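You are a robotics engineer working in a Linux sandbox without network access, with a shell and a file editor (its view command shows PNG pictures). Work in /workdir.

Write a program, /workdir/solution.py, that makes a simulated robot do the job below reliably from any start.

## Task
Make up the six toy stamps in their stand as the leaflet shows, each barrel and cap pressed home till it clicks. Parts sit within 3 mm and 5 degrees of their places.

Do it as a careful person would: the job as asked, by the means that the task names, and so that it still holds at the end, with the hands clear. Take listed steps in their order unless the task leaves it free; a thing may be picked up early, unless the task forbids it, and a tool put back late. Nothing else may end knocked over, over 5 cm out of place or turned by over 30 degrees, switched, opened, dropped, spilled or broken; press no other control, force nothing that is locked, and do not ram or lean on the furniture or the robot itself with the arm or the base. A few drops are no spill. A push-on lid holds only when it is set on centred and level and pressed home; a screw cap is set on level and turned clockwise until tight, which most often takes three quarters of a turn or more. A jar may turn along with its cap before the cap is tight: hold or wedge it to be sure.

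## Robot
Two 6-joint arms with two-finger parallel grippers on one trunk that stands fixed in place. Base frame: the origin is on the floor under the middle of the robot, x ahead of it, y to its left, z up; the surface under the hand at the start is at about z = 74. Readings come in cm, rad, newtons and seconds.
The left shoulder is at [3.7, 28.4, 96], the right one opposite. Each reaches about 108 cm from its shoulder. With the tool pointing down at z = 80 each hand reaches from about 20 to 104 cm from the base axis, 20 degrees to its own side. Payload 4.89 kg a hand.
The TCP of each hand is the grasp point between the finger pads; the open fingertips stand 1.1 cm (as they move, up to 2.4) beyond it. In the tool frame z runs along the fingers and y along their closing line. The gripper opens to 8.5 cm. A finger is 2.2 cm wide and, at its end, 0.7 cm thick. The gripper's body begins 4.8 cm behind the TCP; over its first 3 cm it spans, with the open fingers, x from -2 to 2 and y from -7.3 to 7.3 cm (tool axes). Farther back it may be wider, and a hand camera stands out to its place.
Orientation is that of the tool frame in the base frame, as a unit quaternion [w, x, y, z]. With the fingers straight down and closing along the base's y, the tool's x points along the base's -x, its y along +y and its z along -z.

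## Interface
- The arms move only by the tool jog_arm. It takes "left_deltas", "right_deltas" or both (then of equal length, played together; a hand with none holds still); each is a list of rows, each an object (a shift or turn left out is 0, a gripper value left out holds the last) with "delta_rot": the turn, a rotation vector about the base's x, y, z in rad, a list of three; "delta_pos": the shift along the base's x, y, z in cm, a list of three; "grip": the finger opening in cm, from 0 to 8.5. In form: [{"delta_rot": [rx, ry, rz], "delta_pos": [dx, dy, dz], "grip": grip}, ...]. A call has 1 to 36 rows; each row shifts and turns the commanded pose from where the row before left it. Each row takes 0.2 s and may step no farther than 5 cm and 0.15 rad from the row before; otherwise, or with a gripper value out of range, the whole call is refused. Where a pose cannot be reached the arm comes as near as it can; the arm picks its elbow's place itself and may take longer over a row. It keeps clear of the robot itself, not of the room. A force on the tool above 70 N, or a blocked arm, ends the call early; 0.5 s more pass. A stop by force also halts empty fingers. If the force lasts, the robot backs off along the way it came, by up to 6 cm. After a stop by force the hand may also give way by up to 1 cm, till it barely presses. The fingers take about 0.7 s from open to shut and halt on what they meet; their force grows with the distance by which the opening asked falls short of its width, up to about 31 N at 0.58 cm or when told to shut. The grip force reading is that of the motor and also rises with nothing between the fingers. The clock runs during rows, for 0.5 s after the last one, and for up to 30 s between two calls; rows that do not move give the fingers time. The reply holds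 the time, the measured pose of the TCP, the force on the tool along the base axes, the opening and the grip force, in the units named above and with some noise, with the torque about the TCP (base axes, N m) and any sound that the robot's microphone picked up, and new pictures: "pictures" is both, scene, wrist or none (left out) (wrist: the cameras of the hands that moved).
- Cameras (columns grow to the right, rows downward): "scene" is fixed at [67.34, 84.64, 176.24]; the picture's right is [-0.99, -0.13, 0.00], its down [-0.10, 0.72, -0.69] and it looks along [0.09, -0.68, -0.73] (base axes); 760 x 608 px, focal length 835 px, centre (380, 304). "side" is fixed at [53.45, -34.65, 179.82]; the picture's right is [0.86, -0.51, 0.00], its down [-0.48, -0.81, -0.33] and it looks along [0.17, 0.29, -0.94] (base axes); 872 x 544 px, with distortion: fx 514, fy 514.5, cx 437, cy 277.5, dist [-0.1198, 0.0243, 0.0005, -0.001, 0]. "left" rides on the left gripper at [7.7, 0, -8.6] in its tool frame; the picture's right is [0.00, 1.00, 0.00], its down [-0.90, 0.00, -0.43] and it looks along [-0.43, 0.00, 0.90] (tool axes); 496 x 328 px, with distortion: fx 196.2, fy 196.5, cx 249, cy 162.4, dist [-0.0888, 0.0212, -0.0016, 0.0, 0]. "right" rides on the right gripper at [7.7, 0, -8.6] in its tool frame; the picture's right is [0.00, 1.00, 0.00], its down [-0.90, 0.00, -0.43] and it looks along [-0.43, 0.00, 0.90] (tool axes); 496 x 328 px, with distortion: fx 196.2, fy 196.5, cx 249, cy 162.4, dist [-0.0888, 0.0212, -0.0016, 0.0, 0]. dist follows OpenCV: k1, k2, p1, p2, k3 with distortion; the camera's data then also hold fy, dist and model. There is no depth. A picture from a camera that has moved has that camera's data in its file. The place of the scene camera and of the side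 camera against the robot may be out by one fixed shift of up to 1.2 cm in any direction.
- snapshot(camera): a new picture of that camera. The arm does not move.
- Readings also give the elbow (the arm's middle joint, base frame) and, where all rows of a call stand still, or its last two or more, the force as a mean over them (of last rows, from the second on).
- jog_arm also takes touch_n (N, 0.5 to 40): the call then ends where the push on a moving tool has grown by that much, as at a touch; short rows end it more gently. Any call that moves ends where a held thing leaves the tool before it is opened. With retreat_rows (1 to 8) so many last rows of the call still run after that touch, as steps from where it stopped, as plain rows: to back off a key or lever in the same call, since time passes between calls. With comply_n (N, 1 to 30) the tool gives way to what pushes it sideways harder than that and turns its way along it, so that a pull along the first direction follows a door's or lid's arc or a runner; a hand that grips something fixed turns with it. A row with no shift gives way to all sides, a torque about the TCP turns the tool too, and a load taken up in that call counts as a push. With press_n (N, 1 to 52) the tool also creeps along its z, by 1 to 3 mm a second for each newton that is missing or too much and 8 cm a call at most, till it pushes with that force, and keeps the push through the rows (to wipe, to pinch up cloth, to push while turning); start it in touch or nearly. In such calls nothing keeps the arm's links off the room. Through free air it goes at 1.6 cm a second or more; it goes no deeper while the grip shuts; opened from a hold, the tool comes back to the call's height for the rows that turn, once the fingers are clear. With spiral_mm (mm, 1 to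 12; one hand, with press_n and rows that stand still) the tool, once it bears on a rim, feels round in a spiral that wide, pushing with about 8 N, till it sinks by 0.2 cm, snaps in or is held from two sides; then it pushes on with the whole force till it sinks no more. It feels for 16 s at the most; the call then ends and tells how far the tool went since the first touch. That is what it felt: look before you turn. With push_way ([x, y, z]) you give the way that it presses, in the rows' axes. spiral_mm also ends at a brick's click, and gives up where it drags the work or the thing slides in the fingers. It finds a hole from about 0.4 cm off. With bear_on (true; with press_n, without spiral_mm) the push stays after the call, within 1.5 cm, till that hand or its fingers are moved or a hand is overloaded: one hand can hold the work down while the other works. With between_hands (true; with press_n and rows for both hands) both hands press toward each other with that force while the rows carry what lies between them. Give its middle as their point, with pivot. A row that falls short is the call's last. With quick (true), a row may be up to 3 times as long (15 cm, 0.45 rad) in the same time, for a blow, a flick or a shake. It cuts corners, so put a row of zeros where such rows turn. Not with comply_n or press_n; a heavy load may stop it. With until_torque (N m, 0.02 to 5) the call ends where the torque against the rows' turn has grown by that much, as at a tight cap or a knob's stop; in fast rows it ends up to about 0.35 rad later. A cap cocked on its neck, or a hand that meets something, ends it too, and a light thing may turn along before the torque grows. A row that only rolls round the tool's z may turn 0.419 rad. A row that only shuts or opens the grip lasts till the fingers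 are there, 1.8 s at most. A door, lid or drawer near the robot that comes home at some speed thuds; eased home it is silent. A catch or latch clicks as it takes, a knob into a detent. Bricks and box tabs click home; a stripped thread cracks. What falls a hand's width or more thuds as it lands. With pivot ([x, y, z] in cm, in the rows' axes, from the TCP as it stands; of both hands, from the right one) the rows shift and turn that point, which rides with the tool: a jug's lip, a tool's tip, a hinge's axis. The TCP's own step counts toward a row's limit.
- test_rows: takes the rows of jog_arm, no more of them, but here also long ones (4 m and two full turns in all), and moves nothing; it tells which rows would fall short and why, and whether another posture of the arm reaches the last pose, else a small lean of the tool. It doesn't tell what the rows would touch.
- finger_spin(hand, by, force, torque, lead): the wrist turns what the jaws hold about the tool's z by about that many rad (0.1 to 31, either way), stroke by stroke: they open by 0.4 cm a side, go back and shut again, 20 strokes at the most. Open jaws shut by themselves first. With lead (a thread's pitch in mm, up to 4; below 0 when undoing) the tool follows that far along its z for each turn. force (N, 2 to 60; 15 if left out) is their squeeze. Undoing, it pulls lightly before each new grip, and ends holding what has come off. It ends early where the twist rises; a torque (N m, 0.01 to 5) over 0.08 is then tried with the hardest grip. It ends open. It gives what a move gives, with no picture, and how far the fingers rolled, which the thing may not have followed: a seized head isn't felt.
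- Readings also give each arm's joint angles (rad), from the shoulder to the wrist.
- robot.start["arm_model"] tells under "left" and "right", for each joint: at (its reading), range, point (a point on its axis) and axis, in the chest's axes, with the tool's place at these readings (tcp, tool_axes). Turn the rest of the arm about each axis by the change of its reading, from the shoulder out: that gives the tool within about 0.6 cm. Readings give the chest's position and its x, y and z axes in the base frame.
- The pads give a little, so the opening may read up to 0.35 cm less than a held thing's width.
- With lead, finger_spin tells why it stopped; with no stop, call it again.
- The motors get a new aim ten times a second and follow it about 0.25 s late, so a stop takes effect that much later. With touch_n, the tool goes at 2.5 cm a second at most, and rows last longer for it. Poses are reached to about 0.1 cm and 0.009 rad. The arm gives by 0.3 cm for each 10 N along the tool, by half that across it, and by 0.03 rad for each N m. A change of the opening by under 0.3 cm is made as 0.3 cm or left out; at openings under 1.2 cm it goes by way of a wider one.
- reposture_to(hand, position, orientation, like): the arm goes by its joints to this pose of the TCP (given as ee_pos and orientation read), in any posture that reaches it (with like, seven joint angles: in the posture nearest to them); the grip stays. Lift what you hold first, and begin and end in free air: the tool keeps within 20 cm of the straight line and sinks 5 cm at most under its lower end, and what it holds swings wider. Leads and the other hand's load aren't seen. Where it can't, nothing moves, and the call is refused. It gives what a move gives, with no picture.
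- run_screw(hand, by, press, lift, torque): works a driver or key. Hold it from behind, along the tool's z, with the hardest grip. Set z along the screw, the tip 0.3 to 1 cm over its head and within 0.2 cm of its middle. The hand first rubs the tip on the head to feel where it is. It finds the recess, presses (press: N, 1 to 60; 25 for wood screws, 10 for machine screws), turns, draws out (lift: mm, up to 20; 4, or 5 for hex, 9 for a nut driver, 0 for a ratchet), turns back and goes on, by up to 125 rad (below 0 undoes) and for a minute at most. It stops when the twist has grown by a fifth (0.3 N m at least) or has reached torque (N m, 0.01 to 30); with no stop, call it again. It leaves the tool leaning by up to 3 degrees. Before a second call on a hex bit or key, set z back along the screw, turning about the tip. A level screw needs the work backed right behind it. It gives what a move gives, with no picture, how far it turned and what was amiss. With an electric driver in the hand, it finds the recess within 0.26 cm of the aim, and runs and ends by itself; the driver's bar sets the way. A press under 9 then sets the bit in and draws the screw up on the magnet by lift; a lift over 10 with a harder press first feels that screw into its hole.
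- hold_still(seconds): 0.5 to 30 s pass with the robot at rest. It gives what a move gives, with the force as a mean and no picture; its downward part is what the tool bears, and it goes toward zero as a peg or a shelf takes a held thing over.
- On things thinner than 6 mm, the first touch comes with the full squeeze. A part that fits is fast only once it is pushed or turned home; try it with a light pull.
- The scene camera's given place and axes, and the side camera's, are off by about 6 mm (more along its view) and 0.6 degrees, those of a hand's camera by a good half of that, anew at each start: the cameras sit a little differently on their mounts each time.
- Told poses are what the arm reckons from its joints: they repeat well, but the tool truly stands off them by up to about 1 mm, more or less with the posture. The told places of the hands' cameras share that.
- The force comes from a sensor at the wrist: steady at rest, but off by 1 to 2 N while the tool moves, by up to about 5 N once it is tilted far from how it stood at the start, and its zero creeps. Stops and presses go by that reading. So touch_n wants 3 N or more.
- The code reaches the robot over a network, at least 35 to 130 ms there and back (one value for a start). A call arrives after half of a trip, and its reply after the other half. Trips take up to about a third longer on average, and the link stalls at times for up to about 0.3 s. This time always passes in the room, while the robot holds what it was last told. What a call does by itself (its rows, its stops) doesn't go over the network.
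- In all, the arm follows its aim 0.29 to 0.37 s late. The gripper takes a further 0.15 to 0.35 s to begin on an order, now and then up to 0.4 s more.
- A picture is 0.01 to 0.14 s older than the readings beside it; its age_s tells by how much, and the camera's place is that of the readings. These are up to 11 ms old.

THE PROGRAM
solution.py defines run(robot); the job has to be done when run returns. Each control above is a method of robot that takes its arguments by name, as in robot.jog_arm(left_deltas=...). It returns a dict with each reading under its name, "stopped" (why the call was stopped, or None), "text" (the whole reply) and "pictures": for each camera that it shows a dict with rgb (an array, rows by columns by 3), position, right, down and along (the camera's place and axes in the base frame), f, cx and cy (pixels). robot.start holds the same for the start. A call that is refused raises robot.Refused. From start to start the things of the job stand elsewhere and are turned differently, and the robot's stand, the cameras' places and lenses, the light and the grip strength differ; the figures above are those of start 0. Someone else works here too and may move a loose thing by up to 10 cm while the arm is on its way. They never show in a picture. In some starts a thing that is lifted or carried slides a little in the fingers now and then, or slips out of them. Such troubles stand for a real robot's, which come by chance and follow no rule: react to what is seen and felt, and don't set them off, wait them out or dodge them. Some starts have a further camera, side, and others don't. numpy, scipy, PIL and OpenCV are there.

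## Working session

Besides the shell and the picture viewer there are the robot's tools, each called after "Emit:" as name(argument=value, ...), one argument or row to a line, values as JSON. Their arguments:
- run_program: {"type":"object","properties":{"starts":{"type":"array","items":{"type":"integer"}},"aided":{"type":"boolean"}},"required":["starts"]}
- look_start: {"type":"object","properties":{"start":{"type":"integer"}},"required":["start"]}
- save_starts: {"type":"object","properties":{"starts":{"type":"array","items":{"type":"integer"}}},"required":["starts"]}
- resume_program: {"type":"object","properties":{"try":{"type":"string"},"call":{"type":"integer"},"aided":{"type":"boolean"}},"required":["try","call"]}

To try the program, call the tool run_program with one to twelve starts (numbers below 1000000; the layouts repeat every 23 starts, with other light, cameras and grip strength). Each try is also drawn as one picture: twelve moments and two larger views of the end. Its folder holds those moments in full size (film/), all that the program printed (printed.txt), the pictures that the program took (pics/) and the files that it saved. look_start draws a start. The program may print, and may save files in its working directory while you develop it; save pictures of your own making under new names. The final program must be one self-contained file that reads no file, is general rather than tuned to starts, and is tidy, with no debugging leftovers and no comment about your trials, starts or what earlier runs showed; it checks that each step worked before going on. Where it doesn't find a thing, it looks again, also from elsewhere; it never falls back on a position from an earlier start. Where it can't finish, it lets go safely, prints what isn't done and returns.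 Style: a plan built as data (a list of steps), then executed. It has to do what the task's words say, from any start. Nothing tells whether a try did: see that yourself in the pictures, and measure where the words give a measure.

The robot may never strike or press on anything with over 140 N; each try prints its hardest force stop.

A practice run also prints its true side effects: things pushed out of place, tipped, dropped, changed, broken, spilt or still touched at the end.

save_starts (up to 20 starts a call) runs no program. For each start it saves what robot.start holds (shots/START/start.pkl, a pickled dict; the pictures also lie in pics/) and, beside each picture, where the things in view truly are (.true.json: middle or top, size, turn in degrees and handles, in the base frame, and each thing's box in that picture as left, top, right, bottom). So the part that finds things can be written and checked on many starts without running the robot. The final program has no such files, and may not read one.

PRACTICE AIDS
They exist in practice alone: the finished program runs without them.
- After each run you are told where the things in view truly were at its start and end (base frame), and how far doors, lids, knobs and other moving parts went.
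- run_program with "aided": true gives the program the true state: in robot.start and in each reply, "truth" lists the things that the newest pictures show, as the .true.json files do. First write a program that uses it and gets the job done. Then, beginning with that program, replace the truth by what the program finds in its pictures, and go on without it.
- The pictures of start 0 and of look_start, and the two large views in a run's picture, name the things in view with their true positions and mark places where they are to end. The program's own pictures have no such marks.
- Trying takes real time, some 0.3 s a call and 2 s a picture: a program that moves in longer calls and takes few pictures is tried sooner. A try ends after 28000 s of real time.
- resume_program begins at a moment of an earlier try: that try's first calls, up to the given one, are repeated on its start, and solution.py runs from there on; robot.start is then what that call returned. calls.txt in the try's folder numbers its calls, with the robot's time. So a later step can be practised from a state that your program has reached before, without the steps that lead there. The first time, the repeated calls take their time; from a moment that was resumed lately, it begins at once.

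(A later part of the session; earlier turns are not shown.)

```bash
cd /workdir; ls; wc -l src/*.py; cat src/a_base.py src/b_view.py
```

```text
dev
pics
runs
shots
solution.py
src
start0
v
  177 src/a_base.py
  176 src/b_view.py
  153 src/c_shape.py
   78 src/d_label.py
  258 src/e_world.py
  177 src/f_arm.py
  164 src/g_plan.py
  397 src/h_job.py
 1580 total
"""Make up six toy stamps in their stand, in the order of the leaflet.

Lengths are in cm, angles in degrees unless a name says otherwise, and poses are 4 x 4 matrices.
A part's own frame has its origin in the middle and z along the axis, upward in the finished stamp.
"""
from collections import namedtuple
from contextlib import suppress
from copy import copy
from dataclasses import dataclass
from itertools import product

import cv2
import numpy as np
from scipy.spatial.transform import Rotation

# ----------------------------------------------------------------------------- the job

KINDS = ("cup", "barrel", "cap")
BACK_ROW, FRONT_ROW = ("red", "orange", "yellow"), ("green", "blue", "purple")
PARTS = [(kind, colour) for row in (BACK_ROW, FRONT_ROW) for kind in KINDS for colour in row]

TABLE_Z, MAT_Z, STAND_Z = 74.0, 74.6, 77.3
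MAT_HALF, STAND_HALF = np.array([15.5, 35.0]), np.array([6.2, 9.5])
HOLE_PITCH, HOLE_DEPTH = 6.15, 0.7
HOLES = {colour: np.array([x * HOLE_PITCH / 2, (1 - i) * HOLE_PITCH, -HOLE_DEPTH])
         for x, row in ((1, BACK_ROW), (-1, FRONT_ROW)) for i, colour in enumerate(row)}
HOME = {"cup": 0.9, "barrel": 2.95, "cap": 5.1}  # height of each part's middle above its hole's floor
HUES = {"red": (-8, 11, 6), "orange": (18, 32, 6), "yellow": (37, 55, 5),  # from, to, and fading out over
        "green": (80, 160, 18), "blue": (205, 240, 12), "purple": (258, 308, 14)}
WOOD_HUE = 32


class Trouble(Exception):
    """A step did not work; the message says what was seen or felt."""


# ----------------------------------------------------------------------------- geometry

X, Y, Z = np.eye(3)
LOCKED = 1e-3  # the spread of a fitted parameter that is not to change


def norm(v):
    return np.linalg.norm(v, axis=-1)


def unit(v):
    return v / np.maximum(norm(v), 1e-9)[..., None]


def dot(a, b):
    return np.sum(a * b, axis=-1)


def angle(a, b):
    return np.degrees(np.arccos(np.clip(dot(unit(a), unit(b)), -1, 1)))


def ramp(value, low, high):
    return np.clip((value - low) / (high - low), 0, 1)


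def frame(x, y, z, origin):
    """Poses from their axes and origins, which may be stacked."""
    top = np.stack(np.broadcast_arrays(x, y, z, origin), axis=-1)
    return np.concatenate([top, np.broadcast_to([0, 0, 0, 1.0], top.shape[:-2] + (1, 4))], axis=-2)


def shift(vector):
    return frame(X, Y, Z, np.asarray(vector, float))


def turn(axis, degrees):
    cos, sin = (f(np.radians(degrees))[..., None] for f in (np.cos, np.sin))
    return frame(*(v * cos + np.cross(axis, v) * sin + axis * dot(axis, v) * (1 - cos) for v in (X, Y, Z)), np.zeros(3))


def nudge(pose, change):
    """The pose shifted by change[:3] and turned about its own origin by the rotation vector change[3:]."""
    moved = pose.copy()
    moved[:3, :3] = cv2.Rodrigues(np.radians(change[3:]))[0] @ pose[:3, :3]
    moved[:3, 3] += change[:3]
    return moved


def inv(pose):
    return np.linalg.inv(pose)


def place_of(pose):
    return pose[..., :3, 3]


def axis_of(pose):
    return pose[..., :3, 2]


def distance(pose, other):
    return norm(place_of(pose) - place_of(other))


def carry(pose, points):
    return points @ np.swapaxes(pose[..., :3, :3], -1, -2) + pose[..., None, :3, 3]


def heading(vector):
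    return np.degrees(np.arctan2(vector[..., 1], vector[..., 0]))


def wrap(degrees, period=360):
    return (degrees + period / 2) % period - period / 2


def rotation_between(start, end):
    """The rotation vector, in radians, that turns one pose into another."""
    return Rotation.from_matrix(end[..., :3, :3] @ np.swapaxes(start[..., :3, :3], -1, -2)).as_rotvec()


def box_distance(points, half):
    """Signed distance from a box about the origin."""
    excess = np.abs(points) - half
    return norm(np.maximum(excess, 0)) + np.minimum(excess.max(-1), 0)


def outside(pose, half, points):
    """Signed distance, seen from above, of points from the rectangle at this pose."""
    return box_distance((points[..., :2] - pose[:2, 3]) @ pose[:2, :2], half)


def circle(count):
    a = (np.arange(count) + 0.5) * 2 * np.pi / count
    return np.stack([np.cos(a), np.sin(a), 0 * a], axis=1)


def lattice(*axes):
    return np.stack(np.meshgrid(*axes, indexing="ij"), axis=-1)


def box_skin(low, high, spacing):
    """Points that cover the faces of a box."""
    points = lattice(*(np.linspace(a, b, int((b - a) / spacing) + 2) for a, b in zip(low, high))).reshape(-1, 3)
    return points[((points == low) | (points == high)).any(1)]


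def disc(radius):
    """A round structuring element, its radius in cells."""
    steps = np.arange(-int(radius), int(radius) + 1)
    return (norm(lattice(steps, steps)) <= radius).astype(np.uint8)


# ----------------------------------------------------------------------------- the hand

MOUNT = frame(Y, unit(np.array([-0.903, 0, -0.43])), unit(np.array([-0.43, 0, 0.903])), np.array([7.7, 0, -8.6]))
PAD_HALF, WIDE_OPEN = 1.1, 8.5
WORKSPACE = shift([80, 0, MAT_Z])  # the middle of what both hands reach


def tip_reach(opening):
    """How far the fingertips stand beyond the TCP; they swing on links as the hand shuts."""
    return np.sqrt(5.75 ** 2 - (opening / 2 - 0.55) ** 2) - 3.3


def finger_boxes(opening):
    """Pads, finger bones, knuckles and linkage as (low corner, high corner) in the tool's frame."""
    gap, tip = opening / 2, tip_reach(opening)
    side = [((-PAD_HALF, gap, tip - 3.8), (PAD_HALF, gap + 0.75, tip)),
            ((-0.8, gap, tip - 4.4), (0.8, gap + 1.4, tip - 1.9)),
            ((-1.0, gap, tip - 6.6), (1.0, gap + 3.6, tip - 4.1)),
            ((-2.0, 0, -10.5), (2.0, 7.3, -4.8))]
    return side + [((a[0], -b[1], a[2]), (b[0], -a[1], b[2])) for a, b in side]


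BODY_BOXES = [((-3.8, -3.8, -21.0), (3.8, 3.8, -10.0)),
              ((3.8, -1.3, -12.3), (9.6, 1.3, -8.2)),
              ((-5.9, -1.9, -12.8), (-3.5, 1.9, -8.5))]


# ----------------------------------------------------------------------------- pictures

class View:
    """One picture of a hand's camera, balanced so that the mat is a grey of brightness 1."""

    def __init__(self, picture, tool, opening, mount, mat, last_grey):
        self.tool, self.pose = tool, tool @ mount
        self.lens = np.array([[picture["f"], 0, picture["cx"]],
                              [0, picture.get("fy", picture["f"]), picture["cy"]], [0, 0, 1]])
        self.dist = np.array(picture.get("dist", np.zeros(5)), float)
        self.rgb = cv2.GaussianBlur(picture["rgb"].astype(np.float32), (0, 0), 0.6)
        self.open = np.pad(np.ones(np.subtract(self.rgb.shape[:2], 6), np.float32), 3)
        self.open = self.behind([carry(tool, box_skin(*box, 1.5)) for box in finger_boxes(opening)]).open
        self.grey = self.mat_grey(mat, last_grey)
        self.rgb /= self.grey
        red, green, blue = cv2.split(self.rgb)
        self.tones = cv2.merge([red - green, (red + green) / 2 - blue, 0.3 * green])
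        self.hue, self.sat, self.value = cv2.split(cv2.cvtColor(self.rgb, cv2.COLOR_RGB2HSV))
        self.maps = {}

    def behind(self, solids):
        """The same view with the pixels shut that these solids, given as clouds of points, cover."""
        view = copy(self)
        view.open = self.open.copy()
        for points in solids:
            points = carry(inv(self.pose), points)
            points = points[points[:, 2] > 0.4 * norm(points)]
            if len(points) > 2:
                hull = cv2.convexHull(self.pixels(points).round().astype(np.int32))
                cv2.fillConvexPoly(view.open, hull, 0)
                cv2.polylines(view.open, [hull], True, 0, 3)
        return view

    def mat_grey(self, mat, last_grey):
        """The commonest colour among the cooler pixels where the mat lies."""
        rows, columns = self.open.shape
        pixels = np.mgrid[0:columns:4, 0:rows:4].reshape(2, -1).T
        on_mat = outside(WORKSPACE if mat is None else mat, MAT_HALF, self.on_level(pixels, MAT_Z)) < 0
        u, v = pixels[self.shows(pixels) & on_mat].T
        if len(u) < 600 and last_grey is not None:
            return last_grey
        logs = np.log(self.rgb[v, u] + 1)
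        coolness = logs[:, 2] - logs[:, 0]
        low, high = np.percentile(coolness, [55, 88])
        centre = np.median(logs[(coolness >= low) & (coolness <= high)], axis=0)
        for _ in range(6):
            off = logs - centre
            weight = np.exp(-(off.mean(1) / 0.3) ** 2 - off.var(1) / 0.05 ** 2) + 1e-9
            centre = weight @ logs / weight.sum()
        return np.exp(centre).astype(np.float32)

    def likeness(self, name):
        """How much each pixel looks like the named paint, or like wood, mat, white and so on."""
        if name not in self.maps:
            if name == "bright":
                found = self.value
            elif name == "white":
                found = ramp(self.rgb.min(2), 1.0, 1.35) * ramp(self.sat, 0.35, 0.2)
            elif name == "mat":
                found = ramp(self.sat, 0.22, 0.12) * ramp(self.value, 0.45, 0.6) * ramp(self.value, 1.7, 1.4)
            elif name == "pale":
                found = ramp(self.sat, 0.26, 0.18) * ramp(self.value, 0.5, 0.7)
            elif name == "ground":
                found = np.maximum(self.likeness("mat"), self.likeness("wood") * ramp(self.value, 0.7, 0.9))
            elif name == "wood":
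                found = ramp(np.abs(self.hue - WOOD_HUE), 14, 8) * ramp(self.sat, 0.15, 0.3) * ramp(self.sat, 0.7, 0.55)
            else:
                low, high, fade = HUES[name]
                off = np.abs(wrap(self.hue - (low + high) / 2)) - (high - low) / 2
                found = ramp(off, fade, 0) * ramp(self.sat * self.value, 0.08, 0.2) * ramp(self.sat, 0.12, 0.24)
                if name in ("orange", "yellow"):
                    from_wood = (self.hue - WOOD_HUE) * np.sign(low - WOOD_HUE)
                    found *= ramp(from_wood / 8 + (self.sat - 0.45) / 0.25, 0.6, 1.1)
            self.maps[name] = found.astype(np.float32)
        return self.maps[name]

    def pixels(self, points):
        """Pixels of points given in the camera's frame; those far outside the picture are pushed off it."""
        x, y = np.moveaxis(points[..., :2] / np.maximum(points[..., 2:], 1e-3), -1, 0)
        r = np.minimum(x * x + y * y, 4)
        k1, k2, p1, p2, k3 = self.dist
        gain = 1 + r * (k1 + r * (k2 + r * k3))
        cross = np.clip(x * y, -4, 4)
        u = x * gain + 2 * p1 * cross + p2 * (r + 2 * np.minimum(x * x, 4))
        v = y * gain + 2 * p2 * cross + p1 * (r + 2 * np.minimum(y * y, 4))
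        return np.clip(np.stack([u, v], axis=-1), -9, 9) * self.lens.diagonal()[:2] + self.lens[:2, 2]

    def project(self, points):
        return self.pixels((points - place_of(self.pose)) @ self.pose[:3, :3])

    def range_to(self, point):
        return norm(point - place_of(self.pose))

    def rays(self, pixels):
        """Directions, in the camera's frame, through the pixels."""
        if not len(pixels):
            return np.zeros((0, 3))
        flat = cv2.undistortPointsIter(np.reshape(pixels, (-1, 1, 2)).astype(float), self.lens, self.dist,
                                       None, None, (cv2.TERM_CRITERIA_COUNT, 15, 0))[:, 0]
        return unit(np.c_[flat, np.ones(len(flat))])

    def on_level(self, pixels, z):
        rays = self.rays(pixels) @ self.pose[:3, :3].T
        return place_of(self.pose) + rays * (z - self.pose[2, 3]) / np.minimum(rays[:, 2:], -1e-3)

    @staticmethod
    def read(image, pixels):
        """Values of the image at a list or a grid of pixels, and zero outside it."""
        grid = np.asarray(pixels, np.float32).reshape(len(pixels), -1, 2)
        values = cv2.remap(image, grid[..., 0], grid[..., 1], cv2.INTER_LINEAR)
        return values.reshape(np.shape(pixels)[:-1] + image.shape[2:])

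    def shows(self, pixels):
        """Which pixels lie in the picture and are not covered."""
        return self.read(self.open, pixels) > 0.5


def find_edges(view, pixels, normals, gates, reach):
    """Search each normal for the edge where the gate's likeness falls; gives offsets and weights."""
    steps = np.arange(-reach - 2, reach + 2.1, 0.5)
    line = pixels[:, None] + normals[:, None] * steps[:, None]
    tones = view.read(view.tones, line)
    likeness = np.zeros(line.shape[:2])
    for name in set(gates):
        likeness[gates == name] = view.read(view.likeness(name), line[gates == name])
    slope = norm(tones[:, 5:-3] - tones[:, 3:-5])
    fall = np.clip(likeness[:, :-8] - likeness[:, 8:], 0, 1)
    offsets = steps[4:-4]
    peak = (slope[:, 1:-1] >= slope[:, :-2]) & (slope[:, 1:-1] >= slope[:, 2:])
    merit = (slope * fall * np.exp(-0.5 * (offsets / reach) ** 2))[:, 1:-1] * peak
    rows, best = np.arange(len(pixels)), merit.argmax(1) + 1
    before, top, after = (slope[rows, best + i] for i in (-1, 0, 1))
    between = np.clip((after - before) / np.maximum(4 * top - 2 * before - 2 * after, 1e-6), -1, 1)
    weights = ramp(fall[rows, best], 0.15, 0.6) * ramp(top, 0.02, 0.12) * (merit.max(1) > 0)
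    return offsets[best] + 0.5 * between, weights


def align(views, edges_of, placing, spread, reaches):
    """Fit parameters so that a model's edges lie on the pictures' edges.

    placing(x, view) gives the model's pose in that camera's frame, edges_of(view, that pose) its edge points,
    their normals in the picture and their gates. Each parameter is drawn to zero as its spread says.
    Gives the parameters and the share of the edge points that found their edge.
    """
    x, share = np.zeros(len(spread)), 0.0
    for reach in reaches:
        slopes, errors, weights = [], [], []
        for view in views:
            pose = placing(x, view)
            points, normals, gates = edges_of(view, pose)
            if len(points):
                pixels = view.pixels(carry(pose, points))
                offsets, found = find_edges(view, pixels, normals, gates, reach)
                nudged = np.stack([placing(x + d, view) for d in 0.01 * np.eye(len(x))])
                slopes.append(dot(view.pixels(carry(nudged, points)) - pixels, normals).T / 0.01)
                errors.append(offsets)
                weights.append(found)
        if not errors:
            return x, 0.0
        slopes, errors, weights = np.concatenate(slopes), np.concatenate(errors), np.concatenate(weights)
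        step, prior = np.zeros(len(x)), np.diag(1 / np.square(spread))
        for scale in np.array([1, 0.5, 0.25, 0.2]) * reach:
            trust = weights / (1 + ((errors - slopes @ step) / scale) ** 2) ** 2
            step = np.linalg.solve(slopes.T * trust @ slopes + prior, slopes.T * trust @ errors - prior @ x)
        x = x + step
        share = np.mean((np.abs(errors - slopes @ step) < 0.9) & (weights > 0.2))
    return x, share


def edge_normals(view, pose, points, tangents):
    """Pixels of model points and the picture's normals to their tangents."""
    pixels = view.pixels(carry(pose, points))
    along = unit(view.pixels(carry(pose, points + 0.01 * tangents)) - pixels)
    return pixels, along[:, ::-1] * [1, -1]
```

```bash
cd /workdir; cat src/h_job.py
```

```text
# ----------------------------------------------------------------------------- the work

ENTRY = {"cup": 0.7, "barrel": 1.12, "cap": 0.82}  # how far above home each part meets the rim of its seat
SEATED = {"cup": 0.3, "barrel": 0.45, "cap": 0.42}  # within this of home it is inside that rim
TOUCH, CAP_PUSH, PRESSES = 4, 11, (24, 36)  # newtons
UPRIGHT = 2  # how far a picture may be turned
TRIES = 7


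class Job:
    """The steps of the plan, each of which checks its own outcome."""

    def __init__(self, robot):
        self.world = World()
        self.arms = [Arm(robot, name, self.world) for name in ("left", "right")]
        self.pressed = set()  # the parts that are known to be pressed home
        self.surveys = 0
        self.troubled = False  # whether the present step has gone wrong before
        self.stamp_views = []  # the present step's looks at its stamp

    def use(self, arm):
        """Clear the table for one arm."""
        for other in self.arms:
            if other is not arm:
                other.park()

    # ---- looking

    def survey(self):
        """For each arm, views of its half of the table, from other places each time."""
        x, y, yaw = ((0, 0, 0), (4, -5, -60), (-3, -2, 45))[self.surveys % 3]
        self.surveys += 1
        views = {}
        for arm in self.arms:
            self.use(arm)
            views[arm] = []
            for ahead, aside in ((66, 40), (66, 21), (66, 2), (83, 2), (83, 21), (83, 40)):
                tool = shift([ahead + x, arm.side * (aside + y), 95]) @ turn(Z, arm.side * yaw) @ DOWN
                arm.travel(arm.raised(tool, 0))
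                views[arm].append(arm.look())
        return views

    def get_bearings(self):
        """Find mat and stand, calibrate both hand cameras on the stand, and map the table."""
        world, surveys = self.world, self.survey()
        views = sum(surveys.values(), [])
        mat, mat_contrast = find_slab(views, MAT_HALF, MAT_Z, "mat", "wood")
        stand, stand_contrast = find_slab(views, STAND_HALF, STAND_Z, "wood", "mat")
        if min(mat_contrast, stand_contrast) < 0.8:
            raise Trouble("the mat and the stand were not both seen")
        world.mat, found = mat, []
        for arm in reversed(self.arms):
            self.use(arm)
            round_stand = [surveys[arm][2]]
            for yaw, pitch, away in ((-75, 0, 21), (0, 0, 21), (75, 0, 21), (0, 25, 24)):
                camera = shift(place_of(stand)) @ turn(Z, yaw) @ turn(Y, -pitch) @ DOWN
                arm.travel(arm.raised(camera @ shift(-place_of(MOUNT) - away * axis_of(MOUNT)), 0))
                round_stand.append(arm.look())
            arm.mount, stand, share = calibrate(round_stand, stand)
            if share < 0.5:
                raise Trouble(f"the {arm.name} camera saw too little of the stand's edges")
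            found.append(place_of(stand))
            views += round_stand[1:]
            for view in surveys[arm] + round_stand:
                view.pose = view.tool @ arm.mount
        world.stand = shift(np.mean(found, 0) - place_of(stand)) @ stand
        world.mat = fit_slab(views, MAT_EDGES, mat, [1, 1, 2], (8, 4, 2))[0]
        world.map_fixed(views)
        for view in views:
            world.update(view)

    def look_at(self, point, earlier):
        arm, tool = vantage(self.world, self.arms, point, [view for view in earlier if view])
        self.use(arm)
        arm.travel(tool)
        return arm.look()

    def find(self, kind, colour):
        """The part as a close look shows it now; the likeliest things of its colour are looked at first."""
        world, tried = self.world, []

        def untried():
            return [thing for thing in world.things if thing.colour == colour
                    and all(norm(place_of(thing.pose) - point) > 2.5 for point in tried)]
        while untried():
            likeliest = max(untried(), key=lambda thing: 2 * thing.guesses.get(kind, [0])[0] - thing.score)
            tried.append(place_of(likeliest.pose))
            view = self.look_at(tried[-1], [likeliest.view])
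            world.update(view, colour)
            for thing in world.things:
                if (thing.view is view and (thing.kind, thing.colour) == (kind, colour) and thing.score > 0.42
                        and norm(place_of(thing.pose) - tried[-1]) < 2.5):
                    return self.measure(thing)
        for view in sum(self.survey().values(), []):
            world.update(view, colour)
        raise Trouble(f"the {colour} {kind} was not found")

    def measure(self, thing):
        """Settle the tilt of a part that may lie across an edge with a second look, and read a cap's picture."""
        kind, colour, pose, views = thing.kind, thing.colour, thing.pose, [thing.view]
        if self.world.uneven(place_of(pose)):
            views.append(self.look_at(place_of(pose), views))
            clear = [self.world.sight(view, place_of(pose), [thing]) for view in views]
            pose, share = fit_shape(clear, SHAPES[kind], colour, pose, [0.5, 0.5, 0.4, 8, 8, 8], (7, 4, 2, 2))
            if share < 0.4:
                raise Trouble(f"two looks at the {colour} {kind} did not agree")
        if kind == "cap" and angle(axis_of(pose), Z) < 35:
            pose = read_label(views[-1], colour, pose)
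        thing.guesses = {kind: (thing.score, pose)}
        return thing

    def examine_load(self, arm, view):
        """Measure how the part lies between the fingers; in doubt take it anew, and after that go by feel."""
        kind, colour, expected, _ = arm.held
        if below := self.world.stack(colour):
            view = view.behind([carry(self.world.seat(colour), below.hull * [1.1, 1.1, 1.03])])
        spread = [0.15, 0.05, 0.15, LOCKED, 0.3, LOCKED]
        pose, share = fit_shape([view], SHAPES[kind], colour, view.tool @ expected, spread, axes=view.tool)
        if share > 0.25:
            arm.held = arm.held._replace(pose=inv(view.tool) @ pose)
        elif not self.troubled:
            raise Trouble(f"the {colour} {kind} is not seen between the fingers as it was taken")

    def find_seat(self, arm, view):
        """The load's seat as this view shows it: by what stands in the hole, or else by the stand's edges."""
        world, (kind, colour, _, _) = self.world, arm.held
        view, seat = view.behind([carry(view.tool, arm.load)]), world.seat(colour)
        if below := world.stack(colour):
            view = world.sight(view, place_of(seat) + Z * HOME[kind], [colour])
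            seat, share = fit_shape([view], below, colour, seat, [0.2, 0.2, 0.02, LOCKED, LOCKED, LOCKED])
        else:
            view = view.behind([carry(pose, shape.hull * 1.1) for shape, pose in world.solids(world.things)])
            stand, share = fit_slab([view], STAND_EDGES, world.stand, [0.2, 0.2, 0.2], (5, 3, 2))
            seat = stand @ shift(HOLES[colour])
        if share < 0.3:
            raise Trouble(f"the seat of the {colour} {kind} was not seen where it should be")
        return seat

    def inspect(self, kind, colour):
        """Look how far a stamp is built, twice if it falls short; gives this part's pose on it, or None."""
        world, seat, kinds = self.world, self.world.seat(colour), KINDS[:KINDS.index(kind) + 1]
        point, counts = place_of(seat) + Z * (1 + HOME[kind] / 2), []
        while len(counts) < 2 and max(counts, default=-1) < world.built[colour]:
            self.stamp_views.append(self.look_at(point, self.stamp_views[-2:]))
            view = world.sight(self.stamp_views[-1], point, [colour])
            patch, spread = Patch(view, colour, point), [0.2, 0.2, 0.05, LOCKED, LOCKED, LOCKED]
            fits = [patch.fit(STACKS[top], seat, spread, (5, 3, 2, 2)) for top in kinds]
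            scores = [score * (distance(pose, seat) < 0.45) for score, pose in fits]
            counts.append(int(np.argmax([0.6 if kind == "cup" else 0.4] + scores)))
        world.built[colour] = max(counts)
        self.pressed -= {(missing, colour) for missing in KINDS[max(counts):]}
        if max(counts) < len(kinds):
            world.update(self.stamp_views[-1], colour)
            return None
        pose = fits[-1][1] @ shift(Z * HOME[kind])
        return read_label(view, colour, pose) if kind == "cap" else pose

    # ---- handling

    def clasp(self, arm, held, tool):
        """Sink from above to the tool's pose, and shut the fingers on the part."""
        kind, colour, _, grip = held
        if arm.feel(tool, TOUCH + 1, step=0.4):
            raise Trouble(f"the fingers met something on the way down to the {colour} {kind}")
        arm.set_fingers(grip.width - SQUEEZE)
        reading = arm.opening
        if not grip.width - 0.35 < reading < grip.opening - 0.65:
            arm.set_fingers(max(grip.opening, reading + 0.5))
            raise Trouble(f"the fingers shut to {reading:.1f} cm, which is not the width of the {colour} {kind}")
        arm.held = held

    def take(self, thing, move):
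        """Pick a part up, after a last look has shown that it is still there and the way is still free."""
        world, arm, tool = self.world, move.arm, thing.pose @ move.hold
        self.use(arm)
        arm.travel(shift(Z * HOVER) @ tool, move.grip.opening)
        view = arm.look()
        clear = world.sight(view, place_of(thing.pose), [thing])
        pose, share = fit_shape([clear], SHAPES[thing.kind], thing.colour, thing.pose, [0.2, 0.2, 0.1, 1, 1, 4])
        moved = share < 0.25 or distance(pose, thing.pose) > 0.45
        world.update(view if moved else view.behind([carry(thing.pose, SHAPES[thing.kind].hull * 1.3)]))
        if moved or np.isinf(arm.cost(tool[None], move.grip.opening, world.relief([thing]))[0]):
            raise Trouble(f"the {thing.colour} {thing.kind}, or something beside it, has moved")
        self.clasp(arm, Held(thing.kind, thing.colour, inv(move.hold), move.grip), tool)
        world.things = [other for other in world.things if other is not thing]
        arm.lift()

    def goal_for(self, arm, targets, without=(), penalties=0):
        """The best pose of the tool that brings its load to one of the targets."""
        kind, colour, pose, grip = arm.held
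        tools = targets @ inv(pose)
        costs = arm.cost(tools, grip.opening, self.world.relief(without)) + arm.effort(tools) + penalties
        return tools[cheapest(costs, f"room to set the {colour} {kind} down as it is held")]

    def let_go(self, arm):
        opening, arm.held = arm.held.grip.opening, None
        arm.set_fingers(opening)
        arm.lift()

    def set_down(self, arm, stops, penalties=0):
        """Put the load down on the mat, in the best of the given poses."""
        kind, colour, pose, grip = arm.held
        slant = np.abs(90 - angle((stops[:, None] @ SPINS @ inv(pose))[..., :3, 1], Z))
        goal = self.goal_for(arm, stops[:, None] @ SPINS, penalties=penalties + (slant / 10) ** 2)
        arm.travel(shift(Z * HOVER) @ goal)
        if arm.feel(shift(Z * 1.5) @ goal, TOUCH + 1, step=0.4):
            self.world.occupied |= norm(SPOTS - place_of(goal @ pose)[:2]) < 3
            raise Trouble(f"something is in the way where the {colour} {kind} was to be set down")
        arm.feel(goal, TOUCH, beyond=1.3)
        self.world.things.append(Thing(colour, {kind: (1.0, arm.tool @ pose)}))
        self.let_go(arm)

    def set_aside(self, kind, colour):
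        """Move a part to a free place on the mat."""
        thing = self.find(kind, colour)
        move = plan_move(self.world, self.arms, thing, aside=True)
        self.take(thing, move)
        self.set_down(move.arm, move.stop[None])

    def insert(self, arm):
        """Line the load up with its seat by sight, and lower it till it is felt to be in."""
        kind, colour = arm.held[:2]
        ways = shift(Z * HOME[kind]) @ SPINS[::len(SPINS) // symmetry(kind, colour)]
        seat, clicks = self.world.seat(colour), arm.clicks
        for attempt in range(3):
            goal = self.goal_for(arm, seat @ ways, [colour])
            mouth = place_of(seat) + Z * (HOME[kind] + ENTRY[kind] - SHAPES[kind].half)
            arm.travel(seat_vantage(self.world, arm, goal, mouth))
            view = arm.look()
            self.examine_load(arm, view)
            seat = self.find_seat(arm, view)
            goal = self.goal_for(arm, seat @ ways, [colour])
            arm.travel(shift(Z * (ENTRY[kind] + 1.7)) @ goal)
            arm.move(shift(Z * (ENTRY[kind] + 0.5)) @ goal, pace=0.8)
            arm.feel(goal, TOUCH, beyond=0.8)
            if arm.above(goal) > 0.25:
                arm.feel(shift(-Z * arm.above(goal)) @ arm.tool, TOUCH + 2, beyond=0.8)
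            if attempt and arm.above(goal) > SEATED[kind]:
                arm.play([{}] * 3, press_n=8, spiral_mm=3, push_way=[0, 0, -1])
            if abs(arm.above(goal)) < SEATED[kind] or arm.clicks > clicks:
                return
            arm.lift(2)
        raise Trouble(f"the {colour} {kind} did not go into its seat")

    def fetch(self, kind, colour):
        """Take a part in a hold in which it can go home, making room or regripping as needed; gives the arm."""
        for _ in range(5):
            thing = self.find(kind, colour)
            try:
                move = plan_move(self.world, self.arms, thing)
            except Trouble:
                near = [other for other in self.world.things if 0 < distance(other.pose, thing.pose) < 7]
                if not near:
                    raise
                neighbour = min(near, key=lambda other: distance(other.pose, thing.pose))
                self.set_aside(neighbour.kind, neighbour.colour)
                continue
            self.take(thing, move)
            if move.stop is None:
                return move.arm
            self.set_down(move.arm, move.stop[None])
        raise Trouble(f"no hold was found in which the {colour} {kind} can go home")

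    def bring(self, kind, colour):
        """Leave a part in its seat; a cap is pushed on before the fingers open, so that it stays upright."""
        arm = self.fetch(kind, colour)
        clicks = arm.clicks
        self.insert(arm)
        if kind == "cap" and arm.clicks == clicks:
            arm.feel(arm.tool, CAP_PUSH, beyond=1.6)
        if kind != "cup" and arm.clicks > clicks:
            self.pressed.add((kind, colour))
        self.world.built[colour] += 1
        self.let_go(arm)

    def press(self, kind, colour, pose):
        """Press a seated part home with the shut fingertips, till it clicks or is felt to be down."""
        top = shift([*pose[:2, 3], self.world.seat(colour)[2, 3] + STACKS[kind].half])
        arm, hold = plan_on_stamp(self.world, self.arms, colour, FINGERTIPS, [top])
        home, clicks = top @ hold, arm.clicks
        self.use(arm)
        arm.travel(shift(Z * 1.2) @ home, FINGERTIPS.opening)
        for force in PRESSES:
            felt = arm.feel(home, force, beyond=0.6 + 0.07 * force)
            gap = arm.above(home)
            arm.lift(1.2 - gap)
            if arm.clicks > clicks:
                break
        else:
            if not felt or not -0.5 < gap < 0.05:
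                raise Trouble(f"the {colour} {kind} did not click and stands {gap:.2f} cm off its height")
        self.pressed.add((kind, colour))

    def crookedness(self, colour, pose):
        return wrap(heading(pose[:3, 0]) - heading(self.world.stand[:3, 0]), 360 / symmetry("cap", colour))

    def true_up(self, colour, pose):
        """Turn a finished stamp in its hole so that its picture is upright."""
        grip, upright = WALLS["cap"], pose @ turn(Z, -self.crookedness(colour, pose))
        arm, hold = plan_on_stamp(self.world, self.arms, colour, grip, [pose, upright])
        self.use(arm)
        arm.travel(shift(Z * HOVER) @ pose @ hold, grip.opening)
        self.clasp(arm, Held("cap", colour, inv(hold), grip), pose @ hold)
        try:
            arm.move(upright @ hold)
        finally:
            arm.held = None
            arm.set_fingers(grip.opening)
        arm.lift()

    def recover(self):
        """After trouble, get the hands clear and lay down whatever they still hold."""
        for arm in self.arms:
            if arm.tool[2, 3] < arm.rest[2, 3] - 10:
                arm.lift()
            if arm.held:
                rests = RESTS[arm.held.kind]
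                spots = free_spots(self.world)
                stops = np.reshape([shift(spot) @ rest for spot in spots for _, rest in rests], (-1, 4, 4))
                odd = np.tile([stance != USUAL_STANCE[arm.held.kind] for stance, _ in rests], len(spots))
                self.set_down(arm, stops, 5.0 * odd[:, None])

    # ---- the steps

    def keep_in_reach(self, kind, colour):
        """Move a part away from the stand if the stamps would wall it in before its turn comes."""
        if any(will_be_walled_in(self.world, self.arms, thing) for thing in self.world.things
               if (thing.kind, thing.colour) == (kind, colour)):
            self.set_aside(kind, colour)

    def fit(self, kind, colour):
        """Build a stamp up to this part: seated, pressed home and, if it is the cap, upright."""
        world, level = self.world, KINDS.index(kind)
        pose = self.inspect(kind, colour) if self.troubled or world.built[colour] > level else None
        if pose is None:
            if world.built[colour] < level:
                self.fit(KINDS[level - 1], colour)
            self.bring(kind, colour)
            pose = self.inspect(kind, colour)
        if pose is not None and kind != "cup" and (kind, colour) not in self.pressed:
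            self.press(kind, colour, pose)
            pose = self.inspect(kind, colour) if kind == "cap" else pose
        for turns in range(3):
            if pose is None:
                raise Trouble(f"the {colour} {kind} is not seen on its seat")
            if kind != "cap" or abs(self.crookedness(colour, pose)) < UPRIGHT + turns:
                return
            self.true_up(colour, pose)
            pose = self.inspect(kind, colour)
        raise Trouble(f"the picture on the {colour} cap stays crooked")

    def carry_out(self, step):
        """Try a step till it has worked, or too often; tells whether it did."""
        self.troubled, self.stamp_views = False, []
        for _ in range(TRIES if step.needed else 3):
            try:
                if self.troubled:
                    self.recover()
                step.action(self, *step.part)
                return True
            except Trouble as trouble:
                print(f"{step.name}: {trouble}")
                self.troubled = True
        with suppress(Trouble):
            self.recover()
        return False

    def withdraw(self):
        """Leave both hands empty and clear of the table."""
        for arm in self.arms:
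            with suppress(Trouble):
                if arm.held:
                    arm.feel(arm.tool, TOUCH, beyond=arm.tool[2, 3] - TABLE_Z, step=0.4)
                    self.let_go(arm)
            with suppress(Trouble):
                arm.park()


Step = namedtuple("Step", "name action part needed")

PLAN = [
    Step("find the stand and the parts", Job.get_bearings, (), True),
    *(Step(f"keep the {colour} {kind} in reach", Job.keep_in_reach, (kind, colour), False) for kind, colour in PARTS),
    *(Step(f"fit the {colour} {kind}", Job.fit, (kind, colour), True) for kind, colour in PARTS),
    *(Step(f"check the {colour} stamp", Job.fit, ("cap", colour), True) for colour in BACK_ROW + FRONT_ROW),
]


def run(robot):
    job = Job(robot)
    for done, step in enumerate(PLAN):
        if not job.carry_out(step) and step.needed:
            print("Not done:", "; ".join(left.name for left in PLAN[done:] if left.needed))
            break
    else:
        print("All six stamps are made up.")
    job.withdraw()
```

```bash
cd /workdir; cat src/c_shape.py src/d_label.py
```

```text
# ----------------------------------------------------------------------------- the shapes of the parts

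# What a ray may meet; where two of these border, the edge belongs to the later one.
NOTHING, INK, FLOOR, LABEL, WHITE, SHADED, PAINT, BASE, SUNK = range(9)


class Shape:
    """A solid of revolution about z. Its profile lists (radius, z, surface up to the next point)."""

    def __init__(self, *profile):
        self.r, self.z, self.surface = np.array(profile, float).T
        self.radius, self.half = self.r.max(), self.z.max()
        steps = np.arange(0, len(profile) - 1, 0.125)
        radii, heights = (np.interp(steps, np.arange(len(profile)), v) for v in (self.r, self.z))
        self.skin = (circle(44)[:, None] * radii[:, None] + Z * heights[:, None]).reshape(-1, 3)
        self.hull = (circle(16)[:, None] * self.r[:, None] + Z * self.z[:, None]).reshape(-1, 3)

    def cast(self, eye, rays):
        """The surface that each ray from the eye meets first."""
        r0, z0, dr, dz = self.r[:-1], self.z[:-1], np.diff(self.r), np.diff(self.z)
        flat = dz == 0
        slope = dr / np.where(flat, 1, dz)
        across, rise = rays[:, :2], rays[:, 2:]
        at_eye = r0 + slope * (eye[2] - z0)
        a = dot(across, across)[:, None] - (slope * rise) ** 2
        b = (across @ eye[:2])[:, None] - at_eye * slope * rise
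        c = eye[:2] @ eye[:2] - at_eye ** 2
        with np.errstate(invalid="ignore", divide="ignore"):
            t = np.where(flat, (z0 - eye[2]) / rise, (-b - np.sign(dz) * np.sqrt(b * b - a * c)) / a)
            radius = np.hypot(eye[0] + t * across[:, :1], eye[1] + t * across[:, 1:])
            part = np.where(flat, (radius - r0) / dr, (eye[2] + t * rise - z0) / dz)
        t = np.where((part >= 0) & (part <= 1) & (t > 0), t, np.inf)
        return np.where(np.isfinite(t.min(1)), self.surface[t.argmin(1)], NOTHING).astype(int)

    def seen_along(self, pose, rays):
        """The surface seen along each ray, with pose and rays in the camera's frame."""
        return self.cast(place_of(inv(pose)), rays @ pose[:3, :3])

    def edges(self, view, pose, colour):
        """Points where the paint is seen to end, their normals and their gates."""
        eye, ring = place_of(inv(pose)), circle(56)
        points = [ring * r + Z * z for r, z in zip(self.r, self.z) if r > 0]
        tangents = [np.cross(Z, ring)] * len(points)
        for r0, z0, dr, dz in zip(self.r, self.z, np.diff(self.r), np.diff(self.z)):
            cosine = (r0 + dr / dz * (eye[2] - z0)) / norm(eye[:2]) if dz > 0.3 else 1
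            for side in (-1, 1) if abs(cosine) < 1 else ():
                out = turn(Z, heading(eye) + side * np.degrees(np.arccos(cosine)))[:3, 0]
                part = np.arange(0.1, dz - 0.05, 0.15)[:, None] / dz
                points.append(out * (r0 + part * dr) + Z * (z0 + part * dz))
                tangents.append(np.tile(out * dr + Z * dz, (len(part), 1)))
        points = np.concatenate(points)
        pixels, normals = edge_normals(view, pose, points, np.concatenate(tangents))
        behind, ahead = (self.seen_along(pose, view.rays(pixels + side * normals)) for side in (-0.15, 0.15))
        inner, outer = np.maximum(ahead, behind), np.minimum(ahead, behind)
        gates = np.where(outer == SHADED, "bright", colour)
        keep = (inner == PAINT) & (outer != PAINT) & view.shows(pixels)
        return points[keep], np.where((ahead > behind)[:, None], -normals, normals)[keep], gates[keep]


SHAPES = {
    "cup": Shape((0, -0.9, BASE), (1.35, -0.9, PAINT), (1.6, -0.9, PAINT), (1.65, -0.82, PAINT), (1.65, 0.82, PAINT),
                 (1.6, 0.88, PAINT), (1.33, 0.88, SHADED), (1.33, -0.65, FLOOR), (0, -0.65, FLOOR)),
    "barrel": Shape((0, -2.25, INK), (1.08, -2.25, WHITE), (1.16, -2.25, WHITE), (1.3, -2.1, WHITE),
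                    (1.3, -1.13, PAINT), (1.65, -1.13, PAINT), (1.5, 1.43, PAINT), (1.14, 1.43, PAINT),
                    (1.14, 2.15, PAINT), (1.04, 2.25, PAINT), (0, 2.25, PAINT)),
    "cap": Shape((0, 0.3, FLOOR), (1.2, 0.3, SHADED), (1.2, -0.69, PAINT), (1.5, -0.69, PAINT), (1.5, 0.63, PAINT),
                 (1.44, 0.69, PAINT), (1.08, 0.69, LABEL), (0, 0.69, LABEL)),
}

# A stamp as it stands in its hole once the named part is on, from the hole's floor.
IN_HOLE = ((0, 0, SUNK), (1.65, 0, SUNK), (1.65, 0.8, PAINT))
STACKS = {
    "cup": Shape(*IN_HOLE, (1.65, 1.72, PAINT), (1.6, 1.78, PAINT), (1.33, 1.78, SHADED), (1.33, 0.25, FLOOR),
                 (0, 0.25, FLOOR)),
    "barrel": Shape(*IN_HOLE, (1.65, 1.8, PAINT), (1.5, 4.38, PAINT), (1.14, 4.38, PAINT), (1.14, 5.1, PAINT),
                    (1.04, 5.2, PAINT), (0, 5.2, PAINT)),
    "cap": Shape(*IN_HOLE, (1.65, 1.8, PAINT), (1.5, 4.4, PAINT), (1.5, 5.73, PAINT), (1.44, 5.79, PAINT),
                 (1.08, 5.79, LABEL), (0, 5.79, LABEL)),
}


def fit_shape(views, shape, colour, pose, spread, reaches=(5, 3, 2, 2), axes=np.eye(4)):
    """Refine a pose; spread says how far it may shift along and turn about the given axes."""
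    local = inv(axes) @ pose
    x, share = align(views, lambda view, at: shape.edges(view, at, colour),
                     lambda x, view: inv(view.pose) @ axes @ nudge(local, x), spread, reaches)
    return axes @ nudge(local, x), share


def outline(half, gate, outward=1):
    """The edge model of a slab's top, without the sides on which its flanks show."""
    def edges(view, pose):
        eye, points, outs = place_of(inv(pose)), [], []
        for out, depth, length in ((X, *half), (-X, *half), (Y, *half[::-1]), (-Y, *half[::-1])):
            if eye @ out < depth - 0.3 or outward < 0:
                along = np.linspace(1.3 - length, length - 1.3, 50)[:, None]
                points.append(out * depth + np.cross(Z, out) * along)
                outs.append(np.tile(out, (len(along), 1)))
        points, outs = np.concatenate(points), np.concatenate(outs)
        pixels, normals = edge_normals(view, pose, points, np.cross(Z, outs))
        normals *= outward * np.sign(dot(normals, view.pixels(carry(pose, points + 0.01 * outs)) - pixels))[:, None]
        keep = view.shows(pixels)
        return points[keep], normals[keep], np.full(keep.sum(), gate)
    return edges


STAND_EDGES, MAT_EDGES = outline(STAND_HALF, "wood"), outline(MAT_HALF, "wood", -1)


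class Patch:
    """The pixels round a spot of paint, against which a solid's look is scored."""

    def __init__(self, view, colour, point):
        steps = np.linspace(-3.6, 3.6, 37)
        right = unit(np.cross(view.pose[:3, 1], point - place_of(view.pose)))
        down = unit(np.cross(point - place_of(view.pose), right))
        pixels = view.project(point + lattice(steps, steps) @ np.stack([down, right]))
        paint, shown = view.read(view.likeness(colour), pixels), view.shows(pixels)
        _, blobs = cv2.connectedComponents(cv2.dilate((paint * shown > 0.3).astype(np.uint8), disc(1)))
        own = paint * np.isin(blobs, np.setdiff1d(blobs[12:25, 12:25], 0))
        filled = cv2.morphologyEx(np.pad(own, 7), cv2.MORPH_CLOSE, disc(6.2))[7:-7, 7:-7]
        self.view, self.colour, self.whole = view, colour, shown[7:30, 7:30].mean()
        self.rays, self.paint, self.filled = view.rays(pixels[shown]), paint[shown], filled[shown]
        self.white = (view.read(view.likeness("white"), pixels) * (1 - paint))[shown]
        self.shade = np.log(view.read(view.value, pixels)[shown] + 0.01)

    def surfaces(self, shape, pose):
        return shape.seen_along(inv(self.view.pose) @ pose, self.rays)

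    def match(self, shape, pose):
        """How well the solid explains the patch, and the level shift that would bring it onto the paint."""
        seen = self.surfaces(shape, pose)
        body, label, die = np.isin(seen, (PAINT, BASE, SHADED, FLOOR, LABEL)), seen == LABEL, seen == WHITE
        filled = np.where(die, self.paint, np.maximum(self.filled, self.white * label)) * ~np.isin(seen, (INK, SUNK))
        if (body & ~label).sum() < 10 or filled.sum() < 1:
            return 0.0, np.zeros(3)
        score = filled[body].sum() / (body.sum() + filled[~body].sum()) - self.white[body & ~label].mean()
        if label.sum() > 15:
            score -= 0.2 * ramp(self.paint[label].mean(), 0.8, 0.95) + 0.2 * ramp(self.white[label].mean(), 0.1, 0)
        if die.sum() > 15:
            score -= 0.1 * ramp(self.white[die].mean(), 0.25, 0)
        aims = np.stack([body @ self.rays, filled @ self.rays]) @ self.view.pose[:3, :3].T
        spots = aims * (pose[2, 3] - self.view.pose[2, 3]) / np.minimum(aims[:, 2:], -1e-3)
        return score, spots[1] - spots[0]

    def fit(self, shape, pose, spread, reaches=(4, 2, 2)):
        """The solid's refined pose, after its score; a flat face must look even, and a hollow must not."""
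        pose, share = fit_shape([self.view], shape, self.colour, pose, spread, reaches)
        score, seen = 0.7 * self.match(shape, pose)[0] + 0.3 * share, self.surfaces(shape, pose)
        for face, low, high in ((seen == BASE, 0.06, 0.11), (np.isin(seen, (SHADED, FLOOR)), 0.04, 0.025)):
            if face.sum() > 60:
                score -= 0.3 * ramp(self.shade[face].std(), low, high)
        return score, pose
# ----------------------------------------------------------------------------- the pictures on the caps

# Each picture says where it has ink. Points are complex, the real axis is up and the imaginary one is left.
LABEL_RADIUS, LABEL_Z = 1.08, 0.69


def folded(p, count):
    """The point turned and mirrored into the half sector beside the real axis."""
    return np.abs(p) * np.exp(1j * np.radians(np.abs(wrap(np.angle(p, deg=True), 360 / count))))


def heart(p):
    p = folded(p, 1)
    return (np.abs(p - (0.28 + 0.36j)) < 0.39) | (p.real < 0.28) & (p.imag < np.minimum(0.72 + p.real, 0.68))


def sun(p):
    p = folded(p, 10)
    return (np.abs(p) < 0.35) | (np.abs(p.real - 0.68) < 0.16) & (p.imag < 0.06)


def star(p):
    p = folded(p, 5)
    return p.imag < 0.37 * (0.81 - p.real)


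def flower(p):
    return (np.abs(folded(p, 5) - 0.47) < 0.3) & (np.abs(p) > 0.27) | (np.abs(p) < 0.15)


def moon(p):
    return (np.abs(p) < 0.745) & (np.abs(p - (0.174 - 0.364j)) > 0.67)


def smiley(p):
    ring, eyes = np.abs(np.abs(p) - 0.75) < 0.05, np.abs(folded(p, 1) - (0.22 + 0.25j)) < 0.11
    return ring | eyes | (np.abs(np.abs(p) - 0.41) < 0.06) & (p.real < -0.12)


PICTURES = {"red": (heart, 1), "orange": (sun, 10), "yellow": (star, 5),
            "green": (flower, 5), "blue": (moon, 1), "purple": (smiley, 1)}


def symmetry(kind, colour):
    """In how many turns about its axis a part looks the same; a plain round part counts as 30."""
    return PICTURES[colour][1] if kind == "cap" else 30


def read_label(view, colour, pose):
    """The cap's pose turned so that its x points to the top of its picture."""
    steps = np.linspace(-1.6, 1.6, 161)
    flat = lattice(steps, steps) @ [1, 1j]
    polar = np.arange(0.1, 1.25, 0.05)[:, None] * np.exp(1j * np.radians(np.arange(360)))

    def detail(image):
        """The image's fine detail, as strong under glare or in shade as elsewhere."""
        fine = image - cv2.GaussianBlur(image, (0, 0), 4)
        power = cv2.GaussianBlur(fine ** 2, (0, 0), 15)
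        return fine / np.sqrt(power + 0.1 * power[40:120, 40:120].mean() + 1e-12)

    def rings(image, centres):
        """Spectra of the image on rings round each centre, at unit power."""
        index = (polar + centres.reshape(-1, 1, 1) - flat[0, 0]) / (steps[1] - steps[0])
        values = View.read(image, np.stack([index.imag, index.real], axis=-1)) * np.sqrt(np.abs(polar))
        return np.fft.rfft(values / np.sqrt((values ** 2).sum((1, 2), keepdims=True) + 1e-9))
    drawn = (PICTURES[colour][0](flat) | (np.abs(flat) > LABEL_RADIUS)).astype(np.float32)
    rgb = view.read(view.rgb, view.project(carry(pose, lattice(steps, steps, [LABEL_Z])[:, :, 0])))
    ink = detail(0.5 * rgb.max(2) - rgb.min(2))
    wanted = rings(detail(cv2.GaussianBlur(drawn, (0, 0), 4.5)), np.zeros(1))
    centre = 0
    for step in (0.04, 0.01):
        centres = centre + step * (lattice(np.arange(-3, 4), np.arange(-3, 4)) @ [1, 1j]).ravel()
        scores = 4 * np.fft.irfft((rings(ink, centres) * wanted.conj()).sum(1), 4 * 360)
        best, quarters = np.unravel_index(scores.argmax(), scores.shape)
        centre = centres[best]
    if scores.max() < 0.62:
        raise Trouble(f"the picture on the {colour} cap could not be read")
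    return pose @ turn(Z, quarters / 4)
```

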